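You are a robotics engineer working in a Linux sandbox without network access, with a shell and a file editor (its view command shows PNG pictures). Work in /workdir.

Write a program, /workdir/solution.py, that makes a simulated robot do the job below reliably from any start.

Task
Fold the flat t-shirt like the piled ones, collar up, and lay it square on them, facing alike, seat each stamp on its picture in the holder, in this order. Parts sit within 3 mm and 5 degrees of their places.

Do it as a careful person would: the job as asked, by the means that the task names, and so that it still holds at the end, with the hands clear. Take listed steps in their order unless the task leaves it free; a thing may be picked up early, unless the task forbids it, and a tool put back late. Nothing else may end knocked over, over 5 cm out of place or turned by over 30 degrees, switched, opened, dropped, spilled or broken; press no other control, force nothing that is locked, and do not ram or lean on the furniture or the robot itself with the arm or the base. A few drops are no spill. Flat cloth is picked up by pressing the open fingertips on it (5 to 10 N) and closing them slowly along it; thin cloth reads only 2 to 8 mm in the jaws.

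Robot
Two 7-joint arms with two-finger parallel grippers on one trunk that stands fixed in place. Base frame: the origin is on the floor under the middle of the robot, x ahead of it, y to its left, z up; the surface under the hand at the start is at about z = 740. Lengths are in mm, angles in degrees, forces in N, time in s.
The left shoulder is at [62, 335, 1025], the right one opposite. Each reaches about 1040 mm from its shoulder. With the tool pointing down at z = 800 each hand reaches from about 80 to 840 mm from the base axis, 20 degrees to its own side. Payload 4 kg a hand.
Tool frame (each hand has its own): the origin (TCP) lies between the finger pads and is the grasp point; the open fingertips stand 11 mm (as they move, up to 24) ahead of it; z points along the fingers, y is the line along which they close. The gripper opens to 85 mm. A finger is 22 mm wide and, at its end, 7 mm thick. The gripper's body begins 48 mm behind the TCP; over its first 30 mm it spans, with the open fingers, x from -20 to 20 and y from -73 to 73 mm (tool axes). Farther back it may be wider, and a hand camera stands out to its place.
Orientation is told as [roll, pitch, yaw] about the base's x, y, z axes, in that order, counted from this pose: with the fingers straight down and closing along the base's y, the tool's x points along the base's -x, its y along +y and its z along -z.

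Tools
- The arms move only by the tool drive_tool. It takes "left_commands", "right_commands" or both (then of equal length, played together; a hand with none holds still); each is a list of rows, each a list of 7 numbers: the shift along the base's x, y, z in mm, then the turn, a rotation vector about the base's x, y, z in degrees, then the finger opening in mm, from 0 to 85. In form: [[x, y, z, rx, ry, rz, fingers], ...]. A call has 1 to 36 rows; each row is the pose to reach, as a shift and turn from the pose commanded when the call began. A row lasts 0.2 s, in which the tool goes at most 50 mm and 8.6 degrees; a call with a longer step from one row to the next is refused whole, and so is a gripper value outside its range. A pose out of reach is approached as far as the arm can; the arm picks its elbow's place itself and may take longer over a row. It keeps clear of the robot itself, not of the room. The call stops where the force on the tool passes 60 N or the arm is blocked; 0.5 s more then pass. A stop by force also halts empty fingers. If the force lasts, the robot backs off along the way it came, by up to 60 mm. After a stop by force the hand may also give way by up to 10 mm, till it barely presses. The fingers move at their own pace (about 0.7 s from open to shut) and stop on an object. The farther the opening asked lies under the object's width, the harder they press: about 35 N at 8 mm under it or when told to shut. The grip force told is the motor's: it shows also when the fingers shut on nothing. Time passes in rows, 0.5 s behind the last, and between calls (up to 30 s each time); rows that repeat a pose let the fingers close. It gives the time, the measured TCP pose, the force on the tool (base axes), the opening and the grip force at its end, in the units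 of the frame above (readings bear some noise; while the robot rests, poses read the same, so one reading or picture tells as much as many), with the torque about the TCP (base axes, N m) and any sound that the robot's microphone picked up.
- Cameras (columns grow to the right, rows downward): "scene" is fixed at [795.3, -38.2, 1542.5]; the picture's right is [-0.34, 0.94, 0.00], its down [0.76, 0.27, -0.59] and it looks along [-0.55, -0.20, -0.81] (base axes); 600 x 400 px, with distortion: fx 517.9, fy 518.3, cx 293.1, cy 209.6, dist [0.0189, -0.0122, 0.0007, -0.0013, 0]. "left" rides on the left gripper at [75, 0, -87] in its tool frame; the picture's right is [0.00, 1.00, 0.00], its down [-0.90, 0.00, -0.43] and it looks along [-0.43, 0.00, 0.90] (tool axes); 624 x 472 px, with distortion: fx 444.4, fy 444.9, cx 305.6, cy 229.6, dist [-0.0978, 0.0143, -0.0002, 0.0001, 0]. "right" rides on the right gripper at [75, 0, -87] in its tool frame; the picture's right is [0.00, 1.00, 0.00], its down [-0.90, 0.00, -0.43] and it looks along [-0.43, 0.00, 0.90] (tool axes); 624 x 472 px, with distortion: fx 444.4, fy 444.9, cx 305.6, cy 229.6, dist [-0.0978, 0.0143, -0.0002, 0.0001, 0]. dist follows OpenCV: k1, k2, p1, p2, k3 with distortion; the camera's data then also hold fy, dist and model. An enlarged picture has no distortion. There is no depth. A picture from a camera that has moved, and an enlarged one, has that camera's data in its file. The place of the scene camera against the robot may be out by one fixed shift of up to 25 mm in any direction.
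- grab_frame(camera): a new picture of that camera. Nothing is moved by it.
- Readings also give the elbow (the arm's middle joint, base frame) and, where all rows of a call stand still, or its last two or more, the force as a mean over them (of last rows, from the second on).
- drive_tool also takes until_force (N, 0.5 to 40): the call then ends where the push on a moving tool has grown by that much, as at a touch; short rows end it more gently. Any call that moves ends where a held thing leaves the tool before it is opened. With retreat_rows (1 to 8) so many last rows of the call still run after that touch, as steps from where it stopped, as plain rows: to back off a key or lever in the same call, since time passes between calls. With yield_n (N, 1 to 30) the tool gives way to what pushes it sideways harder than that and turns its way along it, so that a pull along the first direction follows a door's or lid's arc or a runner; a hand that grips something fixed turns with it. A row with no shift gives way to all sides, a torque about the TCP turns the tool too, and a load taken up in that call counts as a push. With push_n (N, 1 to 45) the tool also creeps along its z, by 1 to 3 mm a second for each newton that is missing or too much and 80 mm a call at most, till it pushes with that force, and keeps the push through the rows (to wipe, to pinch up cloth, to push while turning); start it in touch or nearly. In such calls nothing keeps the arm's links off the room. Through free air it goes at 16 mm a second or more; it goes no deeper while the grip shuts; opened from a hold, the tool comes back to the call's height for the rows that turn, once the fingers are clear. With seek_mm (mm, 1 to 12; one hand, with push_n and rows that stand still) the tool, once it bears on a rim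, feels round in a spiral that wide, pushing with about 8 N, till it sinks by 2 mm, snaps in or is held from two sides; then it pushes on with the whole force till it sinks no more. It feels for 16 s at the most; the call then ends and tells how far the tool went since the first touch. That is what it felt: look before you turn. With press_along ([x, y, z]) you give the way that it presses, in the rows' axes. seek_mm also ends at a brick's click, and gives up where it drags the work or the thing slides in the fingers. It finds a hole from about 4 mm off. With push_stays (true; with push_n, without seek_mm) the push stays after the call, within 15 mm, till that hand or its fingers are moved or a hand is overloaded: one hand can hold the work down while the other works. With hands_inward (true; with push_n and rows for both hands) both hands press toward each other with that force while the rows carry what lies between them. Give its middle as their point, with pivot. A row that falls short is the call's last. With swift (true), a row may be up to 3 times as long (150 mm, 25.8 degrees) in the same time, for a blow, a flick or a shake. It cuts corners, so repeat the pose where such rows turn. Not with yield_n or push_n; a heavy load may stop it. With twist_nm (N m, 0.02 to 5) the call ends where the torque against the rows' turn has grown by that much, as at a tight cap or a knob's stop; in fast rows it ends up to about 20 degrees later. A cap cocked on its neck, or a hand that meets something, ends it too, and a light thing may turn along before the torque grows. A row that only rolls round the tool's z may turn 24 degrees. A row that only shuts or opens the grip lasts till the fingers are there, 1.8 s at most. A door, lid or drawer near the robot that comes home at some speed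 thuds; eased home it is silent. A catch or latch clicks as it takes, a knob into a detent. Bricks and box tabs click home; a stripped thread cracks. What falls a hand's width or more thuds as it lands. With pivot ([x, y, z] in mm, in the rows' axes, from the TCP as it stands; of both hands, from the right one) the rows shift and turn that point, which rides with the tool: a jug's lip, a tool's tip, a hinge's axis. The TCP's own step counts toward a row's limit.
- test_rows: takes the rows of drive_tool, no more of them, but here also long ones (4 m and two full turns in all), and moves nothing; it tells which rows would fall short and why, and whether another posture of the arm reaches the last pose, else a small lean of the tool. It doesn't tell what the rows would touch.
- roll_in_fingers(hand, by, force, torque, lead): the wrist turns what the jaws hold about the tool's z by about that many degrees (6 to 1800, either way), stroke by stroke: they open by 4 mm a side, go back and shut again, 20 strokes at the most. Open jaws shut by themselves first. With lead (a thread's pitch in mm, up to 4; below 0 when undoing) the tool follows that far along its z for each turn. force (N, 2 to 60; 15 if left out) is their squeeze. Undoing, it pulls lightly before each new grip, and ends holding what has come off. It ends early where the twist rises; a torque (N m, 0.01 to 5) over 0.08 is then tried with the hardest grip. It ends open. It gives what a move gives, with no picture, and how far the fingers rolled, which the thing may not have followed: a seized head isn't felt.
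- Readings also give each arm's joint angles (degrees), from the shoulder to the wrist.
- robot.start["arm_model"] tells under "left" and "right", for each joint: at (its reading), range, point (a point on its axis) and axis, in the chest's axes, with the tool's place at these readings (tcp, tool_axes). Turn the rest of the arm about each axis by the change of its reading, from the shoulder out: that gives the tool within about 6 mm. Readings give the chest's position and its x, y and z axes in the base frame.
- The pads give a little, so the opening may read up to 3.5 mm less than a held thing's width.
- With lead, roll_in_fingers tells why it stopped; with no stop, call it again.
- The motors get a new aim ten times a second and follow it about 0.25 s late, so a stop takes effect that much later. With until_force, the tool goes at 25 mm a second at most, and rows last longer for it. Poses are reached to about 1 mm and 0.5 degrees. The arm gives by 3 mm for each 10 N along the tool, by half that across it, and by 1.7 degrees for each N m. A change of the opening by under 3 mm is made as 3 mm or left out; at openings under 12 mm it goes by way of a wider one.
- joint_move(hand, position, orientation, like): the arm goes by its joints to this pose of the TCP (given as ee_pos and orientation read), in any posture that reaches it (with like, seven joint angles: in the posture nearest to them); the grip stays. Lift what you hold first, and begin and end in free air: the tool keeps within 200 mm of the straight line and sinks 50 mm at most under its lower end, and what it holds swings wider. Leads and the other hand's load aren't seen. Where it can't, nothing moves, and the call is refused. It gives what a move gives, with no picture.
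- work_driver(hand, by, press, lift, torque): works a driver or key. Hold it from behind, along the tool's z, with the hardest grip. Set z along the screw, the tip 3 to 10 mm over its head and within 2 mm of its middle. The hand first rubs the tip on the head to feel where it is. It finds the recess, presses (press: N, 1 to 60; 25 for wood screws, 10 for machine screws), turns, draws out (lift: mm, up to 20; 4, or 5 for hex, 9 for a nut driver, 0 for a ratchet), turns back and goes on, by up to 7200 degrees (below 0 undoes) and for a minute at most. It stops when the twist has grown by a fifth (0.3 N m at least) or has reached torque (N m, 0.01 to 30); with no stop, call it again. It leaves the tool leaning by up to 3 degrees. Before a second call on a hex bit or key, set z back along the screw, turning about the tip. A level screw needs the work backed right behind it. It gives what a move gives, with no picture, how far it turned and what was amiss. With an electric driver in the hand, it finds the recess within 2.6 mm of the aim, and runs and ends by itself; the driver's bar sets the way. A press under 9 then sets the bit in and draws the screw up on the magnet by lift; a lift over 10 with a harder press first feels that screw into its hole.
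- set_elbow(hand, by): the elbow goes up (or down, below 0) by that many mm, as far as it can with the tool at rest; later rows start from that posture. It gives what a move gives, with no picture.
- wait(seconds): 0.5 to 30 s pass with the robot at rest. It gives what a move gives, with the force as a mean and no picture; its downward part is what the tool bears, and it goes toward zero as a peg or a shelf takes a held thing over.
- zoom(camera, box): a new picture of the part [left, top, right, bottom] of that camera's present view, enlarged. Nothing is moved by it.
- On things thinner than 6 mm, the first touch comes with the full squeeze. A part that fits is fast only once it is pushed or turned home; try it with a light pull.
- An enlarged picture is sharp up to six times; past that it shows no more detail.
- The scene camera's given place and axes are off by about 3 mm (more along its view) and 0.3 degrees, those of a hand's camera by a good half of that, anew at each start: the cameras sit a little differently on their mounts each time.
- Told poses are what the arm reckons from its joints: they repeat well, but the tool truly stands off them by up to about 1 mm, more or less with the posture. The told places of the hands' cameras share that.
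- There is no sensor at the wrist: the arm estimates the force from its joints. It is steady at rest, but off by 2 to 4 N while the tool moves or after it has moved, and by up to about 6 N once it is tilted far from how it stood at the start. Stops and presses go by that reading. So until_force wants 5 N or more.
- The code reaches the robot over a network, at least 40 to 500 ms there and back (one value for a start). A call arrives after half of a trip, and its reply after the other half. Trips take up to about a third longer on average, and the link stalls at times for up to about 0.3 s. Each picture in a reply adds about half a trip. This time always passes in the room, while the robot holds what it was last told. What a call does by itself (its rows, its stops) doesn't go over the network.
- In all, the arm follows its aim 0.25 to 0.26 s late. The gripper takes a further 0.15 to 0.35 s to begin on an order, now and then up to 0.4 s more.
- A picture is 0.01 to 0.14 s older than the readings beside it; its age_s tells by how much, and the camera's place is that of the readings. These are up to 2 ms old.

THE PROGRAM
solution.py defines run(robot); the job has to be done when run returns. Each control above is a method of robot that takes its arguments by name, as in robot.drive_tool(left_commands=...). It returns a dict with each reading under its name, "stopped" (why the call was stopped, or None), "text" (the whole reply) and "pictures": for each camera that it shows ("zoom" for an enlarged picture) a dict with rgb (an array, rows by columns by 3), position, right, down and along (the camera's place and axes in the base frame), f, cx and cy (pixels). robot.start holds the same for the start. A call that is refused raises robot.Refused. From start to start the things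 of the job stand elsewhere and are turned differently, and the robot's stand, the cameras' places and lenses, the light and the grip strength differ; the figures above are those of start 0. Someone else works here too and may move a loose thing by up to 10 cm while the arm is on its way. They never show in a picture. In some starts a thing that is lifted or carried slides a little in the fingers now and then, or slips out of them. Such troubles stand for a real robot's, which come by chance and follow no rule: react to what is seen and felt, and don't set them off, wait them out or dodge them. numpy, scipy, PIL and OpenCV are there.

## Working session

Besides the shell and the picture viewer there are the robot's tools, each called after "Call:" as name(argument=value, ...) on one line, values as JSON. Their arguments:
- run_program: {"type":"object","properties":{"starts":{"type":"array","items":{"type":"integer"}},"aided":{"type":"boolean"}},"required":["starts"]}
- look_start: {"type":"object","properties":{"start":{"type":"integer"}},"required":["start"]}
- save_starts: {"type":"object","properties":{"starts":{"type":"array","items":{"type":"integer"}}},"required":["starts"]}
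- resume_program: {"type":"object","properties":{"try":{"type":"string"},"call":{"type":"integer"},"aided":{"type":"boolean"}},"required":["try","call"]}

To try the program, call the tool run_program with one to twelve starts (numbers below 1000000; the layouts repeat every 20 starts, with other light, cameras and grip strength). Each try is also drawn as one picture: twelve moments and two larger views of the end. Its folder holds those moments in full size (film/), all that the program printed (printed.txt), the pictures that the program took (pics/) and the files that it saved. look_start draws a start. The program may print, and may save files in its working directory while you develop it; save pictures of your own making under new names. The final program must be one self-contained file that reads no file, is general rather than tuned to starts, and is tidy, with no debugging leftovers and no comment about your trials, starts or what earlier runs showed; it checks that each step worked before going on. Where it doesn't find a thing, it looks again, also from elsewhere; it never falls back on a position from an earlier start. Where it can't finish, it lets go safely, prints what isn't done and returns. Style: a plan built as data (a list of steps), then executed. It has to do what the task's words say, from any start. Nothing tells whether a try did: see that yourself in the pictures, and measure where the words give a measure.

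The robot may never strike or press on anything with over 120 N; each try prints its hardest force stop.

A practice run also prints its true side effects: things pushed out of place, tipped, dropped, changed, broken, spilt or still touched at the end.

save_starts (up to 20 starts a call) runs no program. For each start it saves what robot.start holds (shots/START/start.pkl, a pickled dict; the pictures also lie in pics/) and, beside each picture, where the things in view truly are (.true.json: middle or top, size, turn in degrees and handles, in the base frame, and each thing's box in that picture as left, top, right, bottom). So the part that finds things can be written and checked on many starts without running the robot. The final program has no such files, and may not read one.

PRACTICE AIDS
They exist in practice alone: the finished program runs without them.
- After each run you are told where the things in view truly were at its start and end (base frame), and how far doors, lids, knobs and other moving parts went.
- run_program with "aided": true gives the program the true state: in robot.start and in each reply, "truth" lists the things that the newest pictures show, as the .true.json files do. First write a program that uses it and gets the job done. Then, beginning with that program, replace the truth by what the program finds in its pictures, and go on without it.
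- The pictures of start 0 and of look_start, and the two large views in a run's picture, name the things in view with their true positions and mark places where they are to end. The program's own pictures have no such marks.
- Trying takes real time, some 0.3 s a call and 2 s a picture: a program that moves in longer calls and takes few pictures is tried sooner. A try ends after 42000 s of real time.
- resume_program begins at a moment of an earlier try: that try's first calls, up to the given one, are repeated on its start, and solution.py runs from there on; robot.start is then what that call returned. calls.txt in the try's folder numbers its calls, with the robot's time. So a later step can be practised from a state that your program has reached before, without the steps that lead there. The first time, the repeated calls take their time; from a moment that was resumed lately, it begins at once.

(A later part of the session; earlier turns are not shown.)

```bash
cd /workdir && cat build.sh && wc -l src/*.py dev/*.py && cat src/a_base.py
```

```text
#!/bin/sh
cd /workdir; cat src/*.py > solution.py; for f in "$@"; do cat dev/$f >> solution.py; done; python3 -m py_compile solution.py
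  251 src/a_base.py
  218 src/b_cloth.py
  394 src/c_stamps.py
   23 src/z_plan.py
   34 dev/cam.py
   23 dev/dbg.py
   20 dev/e1.py
   15 dev/e2.py
   32 dev/e3.py
   35 dev/e4.py
   15 dev/kin.py
   59 dev/lib0.py
   15 dev/mont.py
    9 dev/prof.py
    3 dev/t1.py
   11 dev/t2.py
   23 dev/t3.py
    4 dev/t4.py
   20 dev/x.py
 1204 total
"""Fold a t-shirt onto its pile, then seat three stamps in their holder.

Lengths are in mm and angles in degrees, in the robot's base frame.
"""
import math
from collections import namedtuple

import cv2
import numpy as np
from scipy import ndimage, optimize
from scipy.spatial.transform import Rotation

HANDS = ("left", "right")
TABLE = 740.0        # height of the table top
FINGERTIP = 24.0     # the shut fingertips stand this far ahead of the TCP
CAMERA_MOUNT = np.array([75.0, 0.0, -87.0])
CAMERA_TILT = 25.0   # with this lean of the tool its camera looks straight down
DOWN = np.diag([-1.0, 1.0, -1.0])


class Trouble(Exception):
    """A step cannot be finished."""


# ---------------------------------------------------------------- geometry

Pose = namedtuple("Pose", "place axes opening")


def heading(angle):
    return np.array([math.cos(math.radians(angle)), math.sin(math.radians(angle))])


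def bearing(vector):
    return math.degrees(math.atan2(vector[1], vector[0]))


def wrapped(angle, period=360.0):
    return (angle + period / 2) % period - period / 2


def leaning(lean):
    """The rotation that swings downward fingers toward the level vector `lean`, by its length."""
    return Rotation.from_rotvec([lean[1], -lean[0], 0.0], degrees=True).as_matrix()


def tool_axes(yaw, lean=(0.0, 0.0)):
    return leaning(lean) @ Rotation.from_euler("z", yaw, degrees=True).as_matrix() @ DOWN


def attitude(axes):
    """Yaw and lean of tool axes."""
    level = axes[:2, 2]
    lean = level / max(np.linalg.norm(level), 1e-9) * math.degrees(math.acos(np.clip(-axes[2, 2], -1, 1)))
    return np.array([bearing(-(leaning(lean).T @ axes)[:2, 0]), *lean])


def tips_at(point, axes, opening):
    """The pose that has the lowest corner of the fingertips at the height of `point`."""
    corner = np.array([0.0, 0.0, 11.0 * abs(axes[2, 0])])
    return Pose(np.asarray(point, float) + corner - FINGERTIP * axes[:, 2], axes, opening)


def camera_on(spot, eye, height):
    """The pose that has a hand's camera at `height` over the spot `eye`, looking at `spot`, picture top ahead."""
    aim = np.degrees(np.arctan2(np.subtract(spot, eye), height))
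    axes = tool_axes(180, [CAMERA_TILT + aim[0], aim[1]])
    return Pose(np.array([*eye, TABLE + height]) - axes @ CAMERA_MOUNT, axes, 85.0)


class Frame:
    """Level axes: `along` points at the angle, `across` to the left of it."""

    def __init__(self, origin, angle):
        self.origin, self.angle = np.array(origin, float), angle
        self.along, self.across = heading(angle), heading(angle + 90)

    def spot(self, along, across):
        return self.origin + np.multiply.outer(along, self.along) + np.multiply.outer(across, self.across)

    def point(self, along, across, height):
        return np.array([*self.spot(along, across), TABLE + height])

    def local(self, spots):
        return (np.asarray(spots)[..., :2] - self.origin) @ np.array([self.along, self.across]).T


# ---------------------------------------------------------------- the arms

class Arms:
    """Moves the hands through poses and keeps the latest readings."""

    def __init__(self, robot):
        self.robot, self.readings = robot, robot.start
        self.asked = {hand: 85.0 for hand in HANDS}

    def pose(self, hand):
        turn = Rotation.from_euler("xyz", self.readings[hand + "_orientation"], degrees=True)
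        return Pose(np.array(self.readings[hand + "_ee_pos"], float), turn.as_matrix() @ DOWN, self.asked[hand])

    def tips(self, hand):
        pose = self.pose(hand)
        return pose.place + FINGERTIP * pose.axes[:, 2]

    def opening(self, hand):
        return self.readings[hand + "_opening"]

    def picture(self, camera):
        return self.robot.grab_frame(camera=camera)["pictures"][camera]

    def zoom(self, picture, camera, points):
        """An enlarged picture of the part of `picture` that holds the points."""
        pixels = project(picture, points).reshape(-1, 2)
        corners = np.clip([pixels.min(0), pixels.max(0)], 0, picture["rgb"].shape[1::-1])
        return self.robot.zoom(camera=camera, box=corners.round().astype(int).ravel().tolist())["pictures"]["zoom"]

    def drive(self, rows, **options):
        """Plays one call of poses for each hand in `rows`; tells why it stopped, or None."""
        commands = {}
        for hand, poses in rows.items():
            start = self.pose(hand)
            commands[hand + "_commands"] = [
                [*(pose.place - start.place).tolist(),
                 *Rotation.from_matrix(pose.axes @ start.axes.T).as_rotvec(degrees=True).tolist(),
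                 float(pose.opening)] for pose in poses]
            self.asked[hand] = poses[-1].opening
        self.readings = self.robot.drive_tool(**commands, **options)
        return self.readings["stopped"]

    def rows_through(self, ways, pace):
        hands = [hand for hand in HANDS if any(hand in way for way in ways)]
        last = {hand: self.pose(hand) for hand in hands}
        rows = {hand: [] for hand in hands}
        for way in ways:
            goal = {**last, **way}
            shifts = {hand: goal[hand].place - last[hand].place for hand in hands}
            turns = {hand: wrapped(attitude(goal[hand].axes) - attitude(last[hand].axes)) for hand in hands}
            count = max(1, *(math.ceil(np.linalg.norm(shift) / pace) for shift in shifts.values()),
                        *(math.ceil(np.linalg.norm(turn) / 7.0) for turn in turns.values()))
            for hand in hands:
                for share in np.arange(1, count + 1) / count:
                    yaw, *lean = attitude(last[hand].axes) + share * turns[hand]
                    rows[hand].append(Pose(last[hand].place + share * shifts[hand], tool_axes(yaw, lean),
                                           goal[hand].opening))
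            last = goal
        return rows

    def move(self, *ways, pace=40.0, **options):
        """Goes through the ways, each a dict from hand to pose, at `pace` mm a row; tells why it stopped, or None."""
        rows = self.rows_through(ways, pace)
        count = len(next(iter(rows.values())))
        for first in range(0, count, 36):
            part = {hand: poses[first:first + 36] for hand, poses in rows.items()}
            stopped = self.drive(part, **options)
            if stopped:
                return stopped
            if any(self.miss(hand, poses[-1]) > 12 for hand, poses in part.items()):
                return "a hand fell short of its aim"
        return None

    def miss(self, hand, pose):
        return np.linalg.norm(self.pose(hand).place - pose.place)

    def go(self, *ways, pace=40.0):
        """A move that has to arrive."""
        stopped = self.move(*ways, pace=pace)
        if stopped:
            raise Trouble("a move ended early: " + stopped)

    def shifted(self, hand, shift, opening=None):
        pose = self.pose(hand)
        return Pose(pose.place + shift, pose.axes, pose.opening if opening is None else opening)

    def set_fingers(self, hands, openings, **options):
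        """Takes the fingers through the openings while the hands stand still."""
        return self.drive({hand: [self.shifted(hand, 0.0, opening) for opening in openings] for hand in hands},
                          **options)


# ---------------------------------------------------------------- pictures

def project(picture, points):
    """Columns and rows at which points show in a picture; far outside it for points out of view."""
    offset = np.asarray(points, float) - picture["position"]
    depth = np.maximum(offset @ picture["along"], 1e-6)
    x, y = offset @ picture["right"] / depth, offset @ picture["down"] / depth
    k1, k2, p1, p2, k3 = picture.get("dist", np.zeros(5))
    r2 = x * x + y * y
    gain = 1 + r2 * (k1 + r2 * (k2 + r2 * k3))
    column = picture["f"] * (x * gain + 2 * p1 * x * y + p2 * (r2 + 2 * x * x)) + picture["cx"]
    row = picture.get("fy", picture["f"]) * (y * gain + p1 * (r2 + 2 * y * y) + 2 * p2 * x * y) + picture["cy"]
    return np.where((r2 < 1.5)[..., None], np.stack([column, row], -1), -1e4)


def back_project(picture, pixels, height):
    """The spots, at a height over the table, that pixels show."""
    lens = np.array([[picture["f"], 0, picture["cx"]], [0, picture.get("fy", picture["f"]), picture["cy"]], [0, 0, 1]])
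    flat = cv2.undistortPoints(np.array(pixels, float).reshape(-1, 1, 2), lens,
                               np.array(picture.get("dist", np.zeros(5)), float)).reshape(-1, 2)
    rays = flat[:, :1] * picture["right"] + flat[:, 1:] * picture["down"] + picture["along"]
    return (picture["position"] + rays * (TABLE + height - picture["position"][2]) / rays[:, 2:])[:, :2]


def sample(picture, layer, points):
    """Values of a picture-sized layer at an array of points; zero out of view."""
    return ndimage.map_coordinates(layer, np.moveaxis(project(picture, points), -1, 0)[::-1], order=1)


Colours = namedtuple("Colours", "yellow warm bright hidden")


def colours(picture, blur=1.0):
    """How much yellower and warmer than the table each pixel is, and which ones the black gripper hides."""
    red, green, blue = (cv2.GaussianBlur(picture["rgb"].astype(np.float32), (0, 0), blur) + 4).transpose(2, 0, 1)
    yellow, warm = (2 * green - red - blue) / green, (red - blue) / green
    bright = np.maximum(np.maximum(red, green), blue)
    lit = bright > 0.3 * np.percentile(bright, 90)
    table = lit & (yellow < 0.22) & (np.abs(warm - 0.1) < 0.4)
    if table.sum() > 500:
        yellow, warm = yellow - np.median(yellow[table]), warm - np.median(warm[table])
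    labels, _ = ndimage.label(ndimage.binary_opening(~lit & (np.abs(warm) < 0.35), iterations=3))
    hidden = np.isin(labels, labels[-1][labels[-1] > 0])
    return Colours(yellow, warm, bright, hidden)


Blob = namedtuple("Blob", "rim area middle whole")


def blobs(picture, mask, hidden, height, least_area):
    """The patches of a mask as seen at a height over the table, largest first."""
    unseen = ndimage.binary_dilation(np.pad(hidden[1:-1, 1:-1], 1, constant_values=True), iterations=4)
    found = []
    for contour in cv2.findContours(mask.astype(np.uint8), cv2.RETR_EXTERNAL, cv2.CHAIN_APPROX_NONE)[0]:
        if len(contour) < 30:
            continue
        rim = back_project(picture, contour, height)
        moments = cv2.moments(rim.astype(np.float32))
        if moments["m00"] > least_area:
            middle = np.array([moments["m10"], moments["m01"]]) / moments["m00"]
            found.append(Blob(rim, moments["m00"], middle, not unseen[contour[:, 0, 1], contour[:, 0, 0]].any()))
    return sorted(found, key=lambda blob: -blob.area)


def edge_angle(rim, reach=8):
    """The angle, within 45 degrees of the x axis, that most of a rim runs along or across."""
    chords = np.roll(rim, -reach, 0) - np.roll(rim, reach, 0)
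    angles = np.degrees(np.arctan2(chords[:, 1], chords[:, 0]))
    trials = np.arange(-45, 45, 0.25)
    votes = np.exp(-(wrapped(angles[:, None] - trials, 90) / 5) ** 2).sum(0)
    return float(trials[votes.argmax()])
```

```bash
cd /workdir && cat src/b_cloth.py && cat src/z_plan.py
```

```text
# ---------------------------------------------------------------- seeing cloth

PILE_TOP = 40.0      # height of the pile over the table
PILE_RIM = 32.0      # height at which its outline shows


class Outline:
    """A shirt from above, flat or folded, in a frame at the middle of its near edge that points to the collar."""

    def __init__(self, blob):
        self.area, self.middle = blob.area, blob.middle
        self.trace(blob.rim, Frame(blob.middle, edge_angle(blob.rim)))
        body = np.arange(0.12 * self.length, min(0.8 * self.length, 225))
        centres = (self.edge(1, body) + self.edge(-1, body)) / 2
        slope, offset = np.polyfit(body, centres, 1)
        near = np.median(self.near(offset + np.arange(-60, 60)))
        self.trace(blob.rim, Frame(self.frame.spot(near, offset + slope * near),
                                   self.frame.angle + math.degrees(math.atan(slope))))
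        self.find_collar()

    def trace(self, rim, frame):
        local = frame.local(rim)
        if not hasattr(self, "frame"):
            frame = Frame(frame.spot(local[:, 0].min(), 0.0), frame.angle)
            local = frame.local(rim)
        self.frame, self.rim, self.length = frame, local, local[:, 0].max()

    def extreme(self, axis, sign, places):
        """The rim's outermost coordinate along an axis, at places on the other axis."""
        near = np.abs(self.rim[:, 1 - axis] - np.asarray(places, float)[..., None]) < 1.6
        values = np.where(near, sign * self.rim[:, axis], -np.inf).max(-1)
        return sign * np.where(np.isfinite(values), values, 0.0)

    def edge(self, side, along):
        return self.extreme(1, side, along)

    def near(self, across):
        return self.extreme(0, -1, across)

    def far(self, across):
        return self.extreme(0, 1, across)

    def width(self, first, last):
        along = np.arange(first, last)
        return float(np.median(self.edge(1, along) - self.edge(-1, along)))

    def find_collar(self):
        """The collar is a notch between two peaks in the far edge."""
        across = np.arange(-160, 161)
        far = ndimage.gaussian_filter1d(self.far(across), 1.5)
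        middles = np.arange(70, len(across) - 70)
        peaks = np.max([far[middles - half] + far[middles + half] for half in range(46, 62)], 0) / 2
        best = middles[peaks.argmax()]
        self.collar, self.notch = float(across[best]), float(peaks.max() - far[best])

    def __str__(self):
        return "%.0f x %.0f mm at %.0f, %.0f, turned %.1f degrees" % (
            self.length, np.ptp(self.rim[:, 1]), *self.frame.spot(self.length / 2, 0.0), self.frame.angle)


def cloth_mask(seen):
    return ndimage.binary_opening((seen.yellow > 0.16) & (seen.warm > 0.3) & ~seen.hidden, iterations=2)


def cloth_blobs(picture, height):
    seen = colours(picture)
    return blobs(picture, cloth_mask(seen), seen.hidden, height, 6000)


def overlook(hand, spot):
    """A hand's pose for a view of the table round a spot, clear of the trunk, the wall and the other hand."""
    if hand == "left":
        eye = np.clip(spot, [400, 0], [680, 320])
        return camera_on(eye, eye, 570)
    eye = np.clip(np.add(spot, [100, 0]), [470, -320], [720, 0])
    return camera_on(np.clip(np.subtract(spot, [15, 0]), eye - [150, 110], eye + [0, 110]), eye, 430)


def find_cloth(arms, hand, spots, height, fits):
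    """Looks at the spots in turn, and again at any cloth that the picture cuts, till a whole one fits."""
    for spot in spots:
        for _ in range(3):
            arms.move({hand: overlook(hand, spot)})
            found = sorted(cloth_blobs(arms.picture(hand), height), key=lambda blob: np.linalg.norm(blob.middle - spot))
            for blob in found:
                if blob.whole and fits(blob):
                    return Outline(blob)
            cut = [blob for blob in found if not blob.whole and np.linalg.norm(blob.middle - spot) < 250]
            if not cut:
                break
            spot = cut[0].middle - [25, 0]
    return None


def look_at_shirt(job):
    spots = [(520, 100), (620, 120), (440, 220)]
    if job.shirt:
        spots.insert(0, job.shirt.frame.spot(0.45 * job.shirt.length, 0.0))
    job.shirt = find_cloth(job.arms, "left", spots, 5.0,
                           lambda blob: blob.area > 45000 and np.ptp(blob.rim[:, 0]) > 300)
    if job.shirt is None:
        raise Trouble("the shirt is not to be seen lying open")
    return job.shirt


def find_pile(job, height):
    spots = [(400, -310), (560, -310), (400, -150)]
    if job.pile:
        spots.insert(0, job.pile.middle)
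    pile = find_cloth(job.arms, "right", spots, height,
                      lambda blob: blob.area > 25000 and np.ptp(blob.rim, axis=0).max() < 340)
    if pile is None:
        raise Trouble("the pile is not to be seen")
    return pile


def take_posture(arms):
    """Brings the hands away from the wall, then turns the cameras outward and the elbows to the room."""
    arms.go({hand: Pose(PARK[hand], arms.pose(hand).axes, 85.0) for hand in HANDS})
    for hand in HANDS:
        arms.readings = arms.robot.joint_move(hand=hand, position=PARK[hand].tolist(), orientation=[0, 0, 180],
                                              like=POSTURE[hand])


def survey(job):
    """Turns both cameras to the table, well clear of the wall, and finds the pile and the shirt."""
    arms = job.arms
    take_posture(arms)
    job.pile = find_pile(job, PILE_RIM)
    shirt = look_at_shirt(job)
    job.body_width = shirt.width(30, 200)
    print("pile:", job.pile)
    print("shirt:", shirt)


# ---------------------------------------------------------------- handling cloth

POSTURE = {"left": [12, 18, -8, 85, 0, 78, -20], "right": [48, 18, 46, 91, -10, 78, 0]}
PARK = {"left": np.array([480.0, 200.0, 1080.0]), "right": np.array([450.0, -260.0, 1060.0])}


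def holds_cloth(arms):
    return all(arms.opening(hand) > 1.5 for hand in HANDS)


def pinch(arms, spots, axes, opening):
    """Presses the open fingertips on the cloth at the spots and closes them along it."""
    def over(height):
        return {hand: tips_at([*spots[hand], TABLE + height], axes[hand], opening) for hand in HANDS}
    arms.go(over(150), over(35))
    arms.go(over(5), pace=10)
    arms.set_fingers(HANDS, [opening, *np.linspace(opening, 0, round(opening / 13) + 1)], push_n=7)
    return holds_cloth(arms)


def tuck_side(job, side, hem_spread, shoulder_spread):
    """Lifts the shirt by a fold line till the side hangs, and lays it down again with the side beneath."""
    arms, shirt = job.arms, job.shirt
    half = job.pile.width(40, 170) / 2 - 3
    hem_across = np.median(shirt.edge(side, np.arange(15, 60))) - side * (job.body_width / 2 - half + hem_spread)
    shoulder_across = shirt.collar + side * (half - shoulder_spread)
    spots = {"right": shirt.frame.spot(shirt.near(hem_across) + 18, hem_across),
             "left": shirt.frame.spot(shirt.far(shoulder_across + side * 15) - 22, shoulder_across)}
    line = Frame(spots["right"], bearing(spots["left"] - spots["right"]))
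    axes = {"right": tool_axes(180 + line.angle), "left": tool_axes(180 + line.angle, 22 * line.along)}
    if not pinch(arms, spots, axes, 42):
        raise Trouble("the pinch missed")
    held = {hand: line.local(arms.tips(hand))[0] for hand in HANDS}
    held["left"] += 2

    def at(inward, height, opening=0.0):
        return {hand: tips_at(line.point(held[hand], -side * inward, height), axes[hand], opening) for hand in HANDS}
    arms.go(at(140, 172), pace=28)
    arms.go(at(95, 135), at(35, 50), pace=25)
    arms.go(at(-2, 10), pace=15)
    arms.set_fingers(HANDS, [20])
    arms.go(at(-6, 40, 20), pace=15)
    arms.go(at(-6, 200, 20))
    arms.go({"right": overlook("right", job.pile.middle)})
    print("shirt:", look_at_shirt(job))


def fold_onto_pile(job):
    """Lifts the strip by its middle line, so that it hangs in half, and lays it on the pile, collar end first."""
    arms, strip = job.arms, job.shirt
    job.pile = find_pile(job, PILE_RIM)
    fold = (strip.length - 10) / 2
    near_fold = np.arange(fold - 20, fold + 20)
    edges = {"left": np.median(strip.edge(1, near_fold)), "right": np.median(strip.edge(-1, near_fold))}
    source = Frame(strip.frame.spot(fold, (edges["left"] + edges["right"]) / 2), strip.frame.angle)
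    target = job.pile.frame
    half = max((edges["left"] - edges["right"]) / 2 - 20, 67)
    side_lean = {"left": 18.0, "right": 0.0}

    def axes(frame, hand, pitch, roll):
        return leaning(pitch * frame.along) @ tool_axes(270 + frame.angle, -(side_lean[hand] + roll) * frame.across)
    spots = {"left": source.spot(0.0, half), "right": source.spot(0.0, -half)}
    arms.go({"left": Pose(source.point(0, 170, 300), axes(source, "left", 0, 0), 60),
             "right": Pose(source.point(-60, -200, 300), axes(source, "right", 0, 0), 60)})
    if not pinch(arms, spots, {hand: axes(source, hand, 0, 0) for hand in HANDS}, 60):
        raise Trouble("the pinch missed")
    held = {hand: source.local(arms.tips(hand))[1] for hand in HANDS}

    def at(frame, along, height, pitch, roll, opening=0.0):
        return {hand: tips_at(frame.point(along, held[hand], height), axes(frame, hand, pitch, roll), opening)
                for hand in HANDS}
    arms.go(at(source, 0, 130, 10, 0), at(source, 0, 270, 20, 0), pace=25)
    arms.go(at(target, 255, 270, 28, 8), pace=35)
    arms.go(at(target, 255, PILE_TOP + 202, 28, 8), at(target, 190, PILE_TOP + 148, 18, 8),
            at(target, 110, PILE_TOP + 82, 2, 8), pace=20)
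    arms.go(at(target, 27, PILE_TOP + 22, -16, 8), pace=18)
    arms.set_fingers(HANDS, [26])
    arms.go(at(target, 20, PILE_TOP + 60, -16, 8, 26), pace=15)
    arms.go(at(target, 80, PILE_TOP + 190, -8, 8, 26))
    arms.go({hand: Pose(PARK[hand], tool_axes(250), 85.0) for hand in HANDS})
    print("top:", find_pile(job, PILE_TOP + 8))


class Job:
    def __init__(self, robot):
        self.arms = Arms(robot)
        self.shirt = self.pile = self.body_width = None


PLAN = [
    ("find the shirt and the pile", survey, ()),
    ("fold the left side under", tuck_side, (1, 12, 15)),
    ("fold the right side under", tuck_side, (-1, 4, 5)),
    ("fold the shirt in half onto the pile", fold_onto_pile, ()),
]


def run(robot):
    job = Job(robot)
    for name, step, arguments in PLAN:
        try:
            step(job, *arguments)
        except Trouble as trouble:
            print("not done:", name, trouble)
            return
```

```bash
cd /workdir && cat src/c_stamps.py
```

```text
# ---------------------------------------------------------------- seeing stamps

STAMP_SIDE, STAMP_TOP = 45.0, 19.0   # side of a stamp's pictured top, and its height over the table
LABEL_SIDE, LABEL_TOP = 40.0, 7.5    # the same for the picture on a pocket's floor
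SEATED_TOP = LABEL_TOP + STAMP_TOP
HOLDER_TOP, HOLDER_WIDTH, POCKET_PITCH = 15.0, 68.0, 62.0
PATCH = np.stack(np.meshgrid(*[np.linspace(-0.41, 0.41, 75)] * 2, indexing="ij"), -1)
FIT_RANGE = np.array([8.0, 8.0, 45.0, 15.0, 30.0, 30.0])
TILT_COST = 0.015
SURE = 0.8                           # a drawing is recognised from this correlation on


class Face(namedtuple("Face", "x y height angle pitch roll", defaults=[0.0, 0.0])):
    """Where a square picture lies: its middle, the way its top points, and its tilts."""

    @property
    def spot(self):
        return np.array([self.x, self.y])

    @property
    def place(self):
        return np.array([self.x, self.y, TABLE + self.height])

    @property
    def axes(self):
        return Rotation.from_euler("ZYX", self[3:], degrees=True).as_matrix()

    def points(self, offsets):
        return self.place + np.asarray(offsets) @ self.axes[:, :2].T

    def seen_at(self, height, picture):
        """The level face at a known height on the same line of sight."""
        x, y = back_project(picture, project(picture, self.place), height)[0]
        return Face(x, y, height, self.angle)


def ink(picture, place):
    """How much darker than its ground each pixel is, for fine lines as far off as `place`."""
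    scale = picture["f"] / max((place - picture["position"]) @ picture["along"], 80.0)
    grey = cv2.GaussianBlur(picture["rgb"][..., :2].mean(-1).astype(np.float32), (0, 0), 0.6) + 4
    brush = cv2.getStructuringElement(cv2.MORPH_ELLIPSE, (2 * round(2.5 * scale) + 1,) * 2)
    return cv2.GaussianBlur(1 - grey / cv2.morphologyEx(grey, cv2.MORPH_CLOSE, brush), (0, 0), 0.7 * scale)


def standard(values):
    values = values - values.mean()
    return (values / max(np.linalg.norm(values), 1e-9)).ravel()


def search(picture, layer, drawing, side, near, reach, turn):
    """The face, within about `reach` and `turn` of the face `near`, that looks most like a drawing."""
    size = 37
    pitch = np.ptp(PATCH) * side / (size - 1)
    template = cv2.resize(drawing, (size, size), interpolation=cv2.INTER_AREA)
    half = round(reach / pitch) + size
    steps = np.arange(-half, half + 1) * pitch
    field = sample(picture, layer, near.points(np.stack(np.meshgrid(steps, steps, indexing="ij"), -1)))
    field += np.random.default_rng(0).normal(0, 0.1 * template.std(), field.shape).astype(np.float32)
    found = []
    for angle in np.arange(-turn, turn + 1, 6.0):
        turned = cv2.warpAffine(field, cv2.getRotationMatrix2D((half, half), -angle, 1), field.shape,
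                                borderMode=cv2.BORDER_REFLECT)
        _, score, _, (column, row) = cv2.minMaxLoc(cv2.matchTemplate(turned, template, cv2.TM_CCOEFF_NORMED))
        face = near._replace(angle=near.angle + angle)
        x, y, _ = face.points((np.array([row, column]) + size // 2 - half) * pitch)
        found.append((score, face._replace(x=x, y=y)))
    return max(found)[1]


def locate(picture, drawing, side, near, reach, turn, blind=False):
    """Finds a drawing on a square of the given side, apart from the `blind` pixels; None if it is not there."""
    layer = np.where(blind, 0, ink(picture, near.place))
    rough = search(picture, layer, drawing, side, near, reach, turn)
    u, v = PATCH[..., 0], PATCH[..., 1]
    shadings = [np.ones_like(drawing)] + [drawing * shade for shade in (1, u, v, u * u, u * v, v * v)]
    basis = np.linalg.qr(np.stack([shading.ravel() for shading in shadings], 1))[0]

    def face(figures):
        """The figures shift the face across the line of sight and along it, turn it and tilt it."""
        x, y, nearer, *turns = (figures - 1) * FIT_RANGE
        place = rough.place + [x, y, 0]
        sight = picture["position"] - place
        return Face(*(place + sight / sight[2] * nearer - [0, 0, TABLE]), *np.add(rough[3:], turns))

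    def misfit(figures):
        """What the drawing, however it is shaded, leaves unexplained; a tilt has to earn its place."""
        seen = standard(sample(picture, layer, face(figures).points(PATCH * side)))
        return np.concatenate([seen - basis @ (basis.T @ seen), TILT_COST * (figures[4:] - 1) * FIT_RANGE[4:]])
    fit = optimize.least_squares(misfit, np.ones(6), diff_step=5e-3, bounds=(0, 2), max_nfev=30)
    SCORES.append(round(float(1 - fit.cost), 2))
    return face(fit.x) if 1 - fit.cost > SURE else None

SCORES = []


def blue_mask(picture):
    red, _, blue = (cv2.GaussianBlur(picture["rgb"].astype(np.float32), (0, 0), 0.8) + 4).transpose(2, 0, 1)
    return ndimage.binary_opening(blue > 1.55 * red, iterations=1)


class Pocket:
    """A pocket of the holder, with the drawing on its floor and where its stamp was last seen."""

    def __init__(self, label, drawing):
        self.label, self.drawing, self.stamp, self.filled = label, drawing, None, False


def find_holder(job):
    """The holder's frame, which points across it and away from the robot, with the picture that shows it."""
    arms = job.arms
    spots = [job.pile.frame.spot(job.pile.length + 90, 0.0), (600, -300), (760, -300), (620, -80), (380, -120)]
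    for spot in spots:
        for _ in range(3):
            eye = np.clip(np.add(spot, [15, 25]), [480, -360], [800, 0])
            arms.move({"right": camera_on(eye - [60, 25], eye, 280)})
            picture = arms.picture("right")
            found = blobs(picture, blue_mask(picture), colours(picture).hidden, HOLDER_TOP, 1500)
            if not found:
                break
            spot = found[0].middle
            if found[0].whole and np.linalg.norm(spot - eye) < 60:
                _, sides, angle = cv2.minAreaRect(found[0].rim.astype(np.float32))
                if abs(min(sides) - HOLDER_WIDTH) < 12:
                    return Frame(spot, wrapped(angle + 90 * (sides[0] > sides[1]), 180)), picture
    raise Trouble("the holder is not to be seen")


def read_holder(job):
    """Takes the drawing on the floor of each pocket from an enlarged picture."""
    for _ in range(3):
        frame, picture = find_holder(job)
        picture = job.arms.zoom(picture, "right", [frame.point(along, across, HOLDER_TOP)
                                                   for along in (-45, 45) for across in (-108, 108)])
        blue = blue_mask(picture)
        holes = ndimage.binary_opening(ndimage.binary_fill_holes(blue) & ~blue, iterations=5)
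        spots = sorted((blob.middle for blob in blobs(picture, holes, np.zeros_like(blue), LABEL_TOP, 900)),
                       key=lambda spot: frame.local(spot)[1])
        if len(spots) == 3:
            scale = np.linalg.norm(spots[2] - spots[0]) / (2 * POCKET_PITCH)
            labels = [Face(*spot, LABEL_TOP, bearing(spots[2] - spots[0]) - 90) for spot in spots]
            layer = ink(picture, labels[1].place)
            job.pockets = [Pocket(label, sample(picture, layer, label.points(PATCH * LABEL_SIDE * scale)))
                           for label in labels]
            return
    raise Trouble("the holder's pictures cannot be read")


def follow_holder(job):
    frame, _ = find_holder(job)
    for index, pocket in enumerate(job.pockets):
        pocket.label = Face(*frame.spot(0.0, (index - 1) * POCKET_PITCH), LABEL_TOP, frame.angle)


def find_stamps(job):
    """Looks over the table till it has seen every stamp that is not seated yet."""
    arms = job.arms
    missing = [pocket for pocket in job.pockets if not pocket.filled]
    beside = job.pile.frame.spot(job.pile.length / 2 + 20, 185.0)
    for shift in ((0, 0), (200, 0), (200, -130), (-80, 30), (0, 170), (220, 170)):
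        eye = np.clip(beside + shift + [60, 0], [440, -320], [800, 20])
        arms.move({"right": camera_on(eye - [80, 0], eye, 380)})
        picture = arms.picture("right")
        middle, cloth = Face(*(eye - [80, 0]), STAMP_TOP, 0.0), cloth_pixels(picture)
        for pocket in list(missing):
            face = locate(picture, pocket.drawing, STAMP_SIDE, middle, 260, 180, cloth | label_pixels(picture, pocket))
            if face:
                pocket.stamp = face.seen_at(STAMP_TOP, picture)
                missing.remove(pocket)
        if not missing:
            return
    raise Trouble("a stamp is not to be seen")


def label_pixels(picture, pocket):
    """The pixels of a pocket's own picture, which must not be taken for its stamp."""
    pixels = np.zeros(picture["rgb"].shape[:2], np.uint8)
    corners = pocket.label.points(np.array([(1, 1), (1, -1), (-1, -1), (-1, 1)]) * LABEL_SIDE / 2)
    outline = project(picture, corners)
    if outline.min() > -1000:
        cv2.fillConvexPoly(pixels, outline.round().astype(np.int32), 1)
    seen = colours(picture)
    return (pixels > 0) & (pixels.any() and np.median(seen.warm[pixels > 0]) < 0.08)


def cloth_pixels(picture):
    return ndimage.binary_opening(ndimage.binary_closing(cloth_mask(colours(picture)), iterations=3), iterations=8)


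# ---------------------------------------------------------------- handling stamps

STAMP_OPENING = 57.0   # of the fingers round a stamp
STAMP_GRIP = 36.0      # opening asked to hold one
STAMP_REACH = 22.0     # at a stamp's width the fingertips stand this far ahead of the TCP
GRIP_DEPTH = 10.0      # they reach this far down its sides
LOOK_RISE = 55.0       # height of the fingertips over a face that is measured
CARRY_RISE = 32.0      # height of a carried stamp's foot over the table


def over_face(face, rise, opening=STAMP_OPENING):
    """The right hand's pose with its fingertips `rise` over a face, closing from its top to its bottom."""
    return {"right": Pose(face.place + [0, 0, STAMP_REACH + rise], tool_axes(270 + face.angle), opening)}


def hover(arms, face):
    """Comes to the place from which faces are measured, on a way above all that lies on the table."""
    pose, goal = arms.pose("right"), over_face(face, LOOK_RISE)["right"]
    if np.linalg.norm(pose.place[:2] - face.spot) > 70 or abs(wrapped(attitude(pose.axes)[0] - 270 - face.angle)) > 30:
        level = max(TABLE + 150, goal.place[2])
        yaws = np.array([attitude(pose.axes)[0], 270 + face.angle]) % 360
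        start = np.array([*pose.place[:2], max(level, pose.place[2])])
        end = np.array([*face.spot, level])
        arms.go({"right": Pose(start, pose.axes, STAMP_OPENING)},
                {"right": Pose((start + end) / 2, tool_axes(yaws.mean()), STAMP_OPENING)},
                {"right": Pose(end, goal.axes, STAMP_OPENING)}, {"right": goal})
    else:
        arms.go({"right": goal}, pace=25)


def measure(arms, drawing, side, face, reach, turn):
    """A face measured from straight over it, or None.

    Stamps and pockets are all measured from the same place of the camera, so that its errors cancel.
    """
    for _ in range(4):
        hover(arms, face)
        picture = arms.picture("right")
        seen = locate(picture, drawing, side, face, reach, turn, cloth_pixels(picture))
        if seen is None:
            return None
        seen = seen.seen_at(face.height, picture)
        if np.linalg.norm(seen.spot - face.spot) < 6 and abs(seen.angle - face.angle) < 5:
            return seen
        face = seen
    return None


def measure_pocket(job, pocket):
    for _ in range(3):
        label = measure(job.arms, pocket.drawing, LABEL_SIDE, pocket.label, 10, 12)
        if label:
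            pocket.label = label
            return
        follow_holder(job)
    raise Trouble("the pocket's picture is not to be seen")


def measure_stamp(job, pocket):
    for _ in range(3):
        stamp = measure(job.arms, pocket.drawing, STAMP_SIDE, pocket.stamp, 20, 24)
        if stamp:
            pocket.stamp = stamp
            return
        find_stamps(job)
    raise Trouble("the stamp is not to be seen from close by")


def rigid(place, axes):
    return np.vstack([np.column_stack([axes, place]), [0, 0, 0, 1]])


class Hold:
    """How a stamp sits in the right hand's fingers."""

    def __init__(self, arms, drawing, stamp):
        """Takes the first view of it, while it still stands on the table and the fingers have centred it."""
        self.arms, self.drawing = arms, drawing
        tool = rigid(*arms.pose("right")[:2])
        self.view = np.linalg.inv(tool) @ rigid(stamp.place, stamp.axes)
        seen = self.look()
        centred = stamp.points([(seen.place - stamp.place) @ stamp.axes[:, 0], 0.0])
        self.bias = np.linalg.inv(rigid(seen.place, seen.axes)) @ rigid(centred, Face(0, 0, 0, seen.angle).axes)

    def look(self):
        tool = rigid(*self.arms.pose("right")[:2])
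        expected = tool @ self.view
        tilt, _, angle = Rotation.from_matrix(expected[:3, :3]).as_euler("xyz", degrees=True)
        self.picture = self.arms.picture("right")
        seen = locate(self.picture, self.drawing, STAMP_SIDE, Face(*(expected[:3, 3] - [0, 0, TABLE]), angle, tilt), 8, 6)
        if seen is None or abs(self.arms.opening("right") - STAMP_SIDE) > 4:
            raise Trouble("the stamp is not in the fingers")
        self.view = np.linalg.inv(tool) @ rigid(seen.place, seen.axes)
        LOG("hold", *("%.1f" % v for v in (*self.view[:3, 3], seen.angle - angle, seen.tilt)), SCORES[-1])
        return seen

    def putting(self, face, foot):
        """The hand's pose that holds the stamp level over a face, with its foot at a height over the table."""
        goal = rigid(face._replace(height=foot + STAMP_TOP).place, face.axes) @ np.linalg.inv(self.view @ self.bias)
        return {"right": Pose(goal[:3, 3], goal[:3, :3], STAMP_GRIP)}

    def foot(self):
        return (rigid(*self.arms.pose("right")[:2]) @ self.view @ self.bias)[2, 3] - STAMP_TOP - TABLE


def pick_stamp(job, pocket):
    arms, stamp = job.arms, pocket.stamp
    arms.go(over_face(stamp, 18), pace=20)
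    if arms.move(over_face(stamp, -GRIP_DEPTH), pace=10, until_force=8):
        raise Trouble("the fingers met something beside the stamp")
    arms.set_fingers(["right"], [STAMP_GRIP])
    return Hold(arms, pocket.drawing, stamp)


def holder_in_place(picture, label):
    """Whether the rim beside a pocket, which a held stamp leaves in view, is where it was measured."""
    blue = blue_mask(picture).astype(np.float32)
    rim = label._replace(height=HOLDER_TOP)
    inside = sample(picture, blue, rim.points([(along, 29) for along in (-30, -15, 0, 15, 30)]))
    outside = sample(picture, blue, rim.points([(-39, 29), (39, 29)]))
    return inside.min() > 0.5 > outside.max()


def carry_stamp(job, pocket, hold):
    """Carries the stamp low, and round the pile, to just over its pocket."""
    arms, stamp, label, pile = job.arms, pocket.stamp, pocket.label, job.pile.frame
    along, across = pile.local(stamp.spot)
    ways = [stamp]
    if along < job.pile.length + 50:
        across = max(across, job.pile.width(40, 170) / 2 + 65)
        turn = 270 + label.angle - (270 + stamp.angle) % 360
        ways += [Face(*pile.spot(along, across), 0.0, stamp.angle + turn / 2),
                 Face(*pile.spot(pile.local(label.spot)[0], across), 0.0, label.angle)]
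    arms.go(*(hold.putting(way, CARRY_RISE) for way in (*ways, label)), pace=25)
    for foot in (HOLDER_TOP + 12, HOLDER_TOP + 4):
        hold.look()
        arms.go(hold.putting(label, foot), pace=10)
    if not holder_in_place(hold.picture, label):
        raise Trouble("the holder has moved")


def insert_stamp(job, pocket, hold):
    arms = job.arms
    stop = arms.move(hold.putting(pocket.label, LABEL_TOP - 3), pace=3, until_force=8)
    LOG("insert", round(hold.foot(), 1), (stop or "")[:60])
    if hold.foot() > LABEL_TOP + 2:
        arms.set_fingers(["right"], [STAMP_GRIP] * 3, push_n=10, seek_mm=4)
        LOG("seek", round(hold.foot(), 1), arms.readings["text"][:300])
    if hold.foot() > HOLDER_TOP - 3:
        raise Trouble("the stamp does not go into its pocket")
    arms.set_fingers(["right"], [STAMP_OPENING])


def is_seated(job, pocket):
    """Whether the stamp lies level on its pocket's floor, in its place and turned like the picture there."""
    seat = pocket.label._replace(height=SEATED_TOP)
    hover(job.arms, seat)
    picture = job.arms.picture("right")
    seen = locate(picture, pocket.drawing, STAMP_SIDE, seat, 10, 12)
    if seen is None:
        return False
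    LOG("seated", np.round(np.subtract(seen, seat), 1), (seen.seen_at(SEATED_TOP, picture).spot - seat.spot).round(1), SCORES[-1])
    return (np.linalg.norm(seen.seen_at(SEATED_TOP, picture).spot - seat.spot) < 2.6
            and abs(seen.angle - seat.angle) < 4.5 and abs(seen.height - SEATED_TOP) < 7 and abs(seen.tilt) < 6)


def put_back(job, pocket):
    """Sets a stamp that is still held down where it was taken, and raises the open hand."""
    arms = job.arms
    if arms.asked["right"] == STAMP_GRIP and arms.opening("right") > STAMP_GRIP + 4:
        above = over_face(pocket.stamp, CARRY_RISE - GRIP_DEPTH, STAMP_GRIP)
        arms.move({"right": arms.shifted("right", [0, 0, above["right"].place[2] - arms.pose("right").place[2]])},
                  above, pace=25)
        arms.move(over_face(pocket.stamp, -GRIP_DEPTH - 3, STAMP_GRIP), pace=5, until_force=8)
    arms.set_fingers(["right"], [STAMP_OPENING])
    arms.move({"right": arms.shifted("right", [0, 0, 60])}, pace=20)


def finger_room(job, pocket):
    """The least distance from the open fingers round a pocket's stamp to the middle of another loose stamp."""
    fingers = pocket.stamp.points([(STAMP_OPENING / 2, 0), (-STAMP_OPENING / 2, 0)])
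    return min((np.linalg.norm(finger - other.stamp.place) for finger in fingers for other in job.pockets
                if other is not pocket and not other.filled), default=np.inf)


def seat_stamp(job):
    """Seats the loose stamp that has most room round it, starting anew if that goes wrong."""
    pocket = max((pocket for pocket in job.pockets if not pocket.filled), key=lambda pocket: finger_room(job, pocket))
    for _ in range(5):
        measure_pocket(job, pocket)
        measure_stamp(job, pocket)
        try:
            hold = pick_stamp(job, pocket)
            carry_stamp(job, pocket, hold)
            insert_stamp(job, pocket, hold)
        except Trouble as trouble:
            print("again:", trouble)
            put_back(job, pocket)
            continue
        if is_seated(job, pocket):
            pocket.filled = True
            return
        print("again: the stamp does not sit in its pocket")
    raise Trouble("the stamp could not be seated")
```

```bash
cd /workdir && cat dev/dbg.py dev/t1.py dev/t4.py dev/x.py
```

```text
# ---- development only
import time as _time, sys as _sys
_T0=_time.time(); _drive=Arms.drive; _N=[0]; HOOK=[None]; _LOG=open('dbg.txt','w')
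def _logged(self,rows,**o):
    r=_drive(self,rows,**o); L=self.readings; f=lambda v:' '.join('%.0f'%x for x in v)
    fr=_sys._getframe(1)
    while fr.f_code.co_name in ('move','go','set_fingers'): fr=fr.f_back
    print('  #%s t%.0f w%.0f'%(fr.f_code.co_name[:8],L['time_s'],_time.time()-_T0),' | '.join('%s %s F %s op %.1f'%(h[0],f(self.tips(h)),f(L[h+'_force']),L[h+'_opening']) for h in rows),(r or '')[:160],flush=True,file=_LOG)
    if HOOK[0]: HOOK[0](self,fr.f_code.co_name,rows,o)
    return r
Arms.drive=_logged
def zoom_at(arms,P,half):
    pic=arms.robot.start['pictures'].get('scene') or arms.picture('scene')
    arms.robot.start['pictures']['scene']=pic
    x,y=project(pic,P); r=half*pic['f']/((np.array(P)-pic['position'])@pic['along'])
    x=np.clip(x,r,600-r); y=np.clip(y,r*.75,400-r*.75)
    if x>-1e3: arms.robot.zoom(camera='scene',box=[int(max(0,x-r)),int(max(0,y-r*.75)),int(min(600,x+r)),int(min(400,y+r*.75))])
def hook_cloth(arms,name,rows,o):
    if name in ('tuck_side','fold_onto_pile') and arms.asked['left']==0:
        P=(arms.tips('left')+arms.tips('right'))/2; P[2]=(P[2]+740)/2
        zoom_at(arms,P,300)
def LOG(*a): print(*a,flush=True,file=_LOG)
def hook_fold(arms,name,rows,o):
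    if name=='fold_onto_pile' and arms.asked['left']==0: hook_cloth(arms,name,rows,o)
HOOK[0]=hook_fold

def _short(job):
    take_posture(job.arms); job.pile=find_pile(job,PILE_RIM)
PLAN=[("survey",_short,()),("read",read_holder,()),("find",find_stamps,())]+[("seat",seat_stamp,())]*3+[("end",lambda job:LOG(SCORES),())]
import sys,time; sys.path.insert(0,'dev'); sys.path.insert(0,'.')
from cam import load
import glob,json
exec(open('src/a_base.py').read()+open('src/b_cloth.py').read()+open('src/c_stamps.py').read())
TILT_COST=float(sys.argv[1]); np.set_printoptions(suppress=True,precision=1,linewidth=200)
def tool(p):
    # tool frame from camera data
    y=p['right']; z=p['along']*math.cos(math.radians(25.3))-p['down']*math.sin(math.radians(25.3)); x=np.cross(y,z); R=np.column_stack([x,y,z])
    return rigid(p['position']-R@CAMERA_MOUNT,R)
for run in ('015_start5','015_start3','015_start17','014_start14','014_start19','015_start2'):
    P=[load(x) for x in sorted(glob.glob(f'runs/{run}/pics/*.png')) if '000_' not in x]
    P=[p for p in P if p['position'][2]<900 and p['rgb'][300,300,0]>p['rgb'][300,300,2]*1.2]
    for k in range(0,9,3):
        T=tool(P[k]); ang=attitude(T[:3,:3])[0]-270
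        f0=Face(*T[:2,3],T[2,3]-12-TABLE,ang); D=sample(P[k],ink(P[k],f0.place),f0.points(PATCH*45))
        out=[]
        for p in P[k+1:k+3]:
            T=tool(p); f=Face(*T[:2,3],T[2,3]-12-TABLE,attitude(T[:3,:3])[0]-270)
            g=locate(p,D,45,f,8,6); out.append(np.r_[np.subtract(g,f),SCORES[-1]] if g else None)
        print(run,*out)
```

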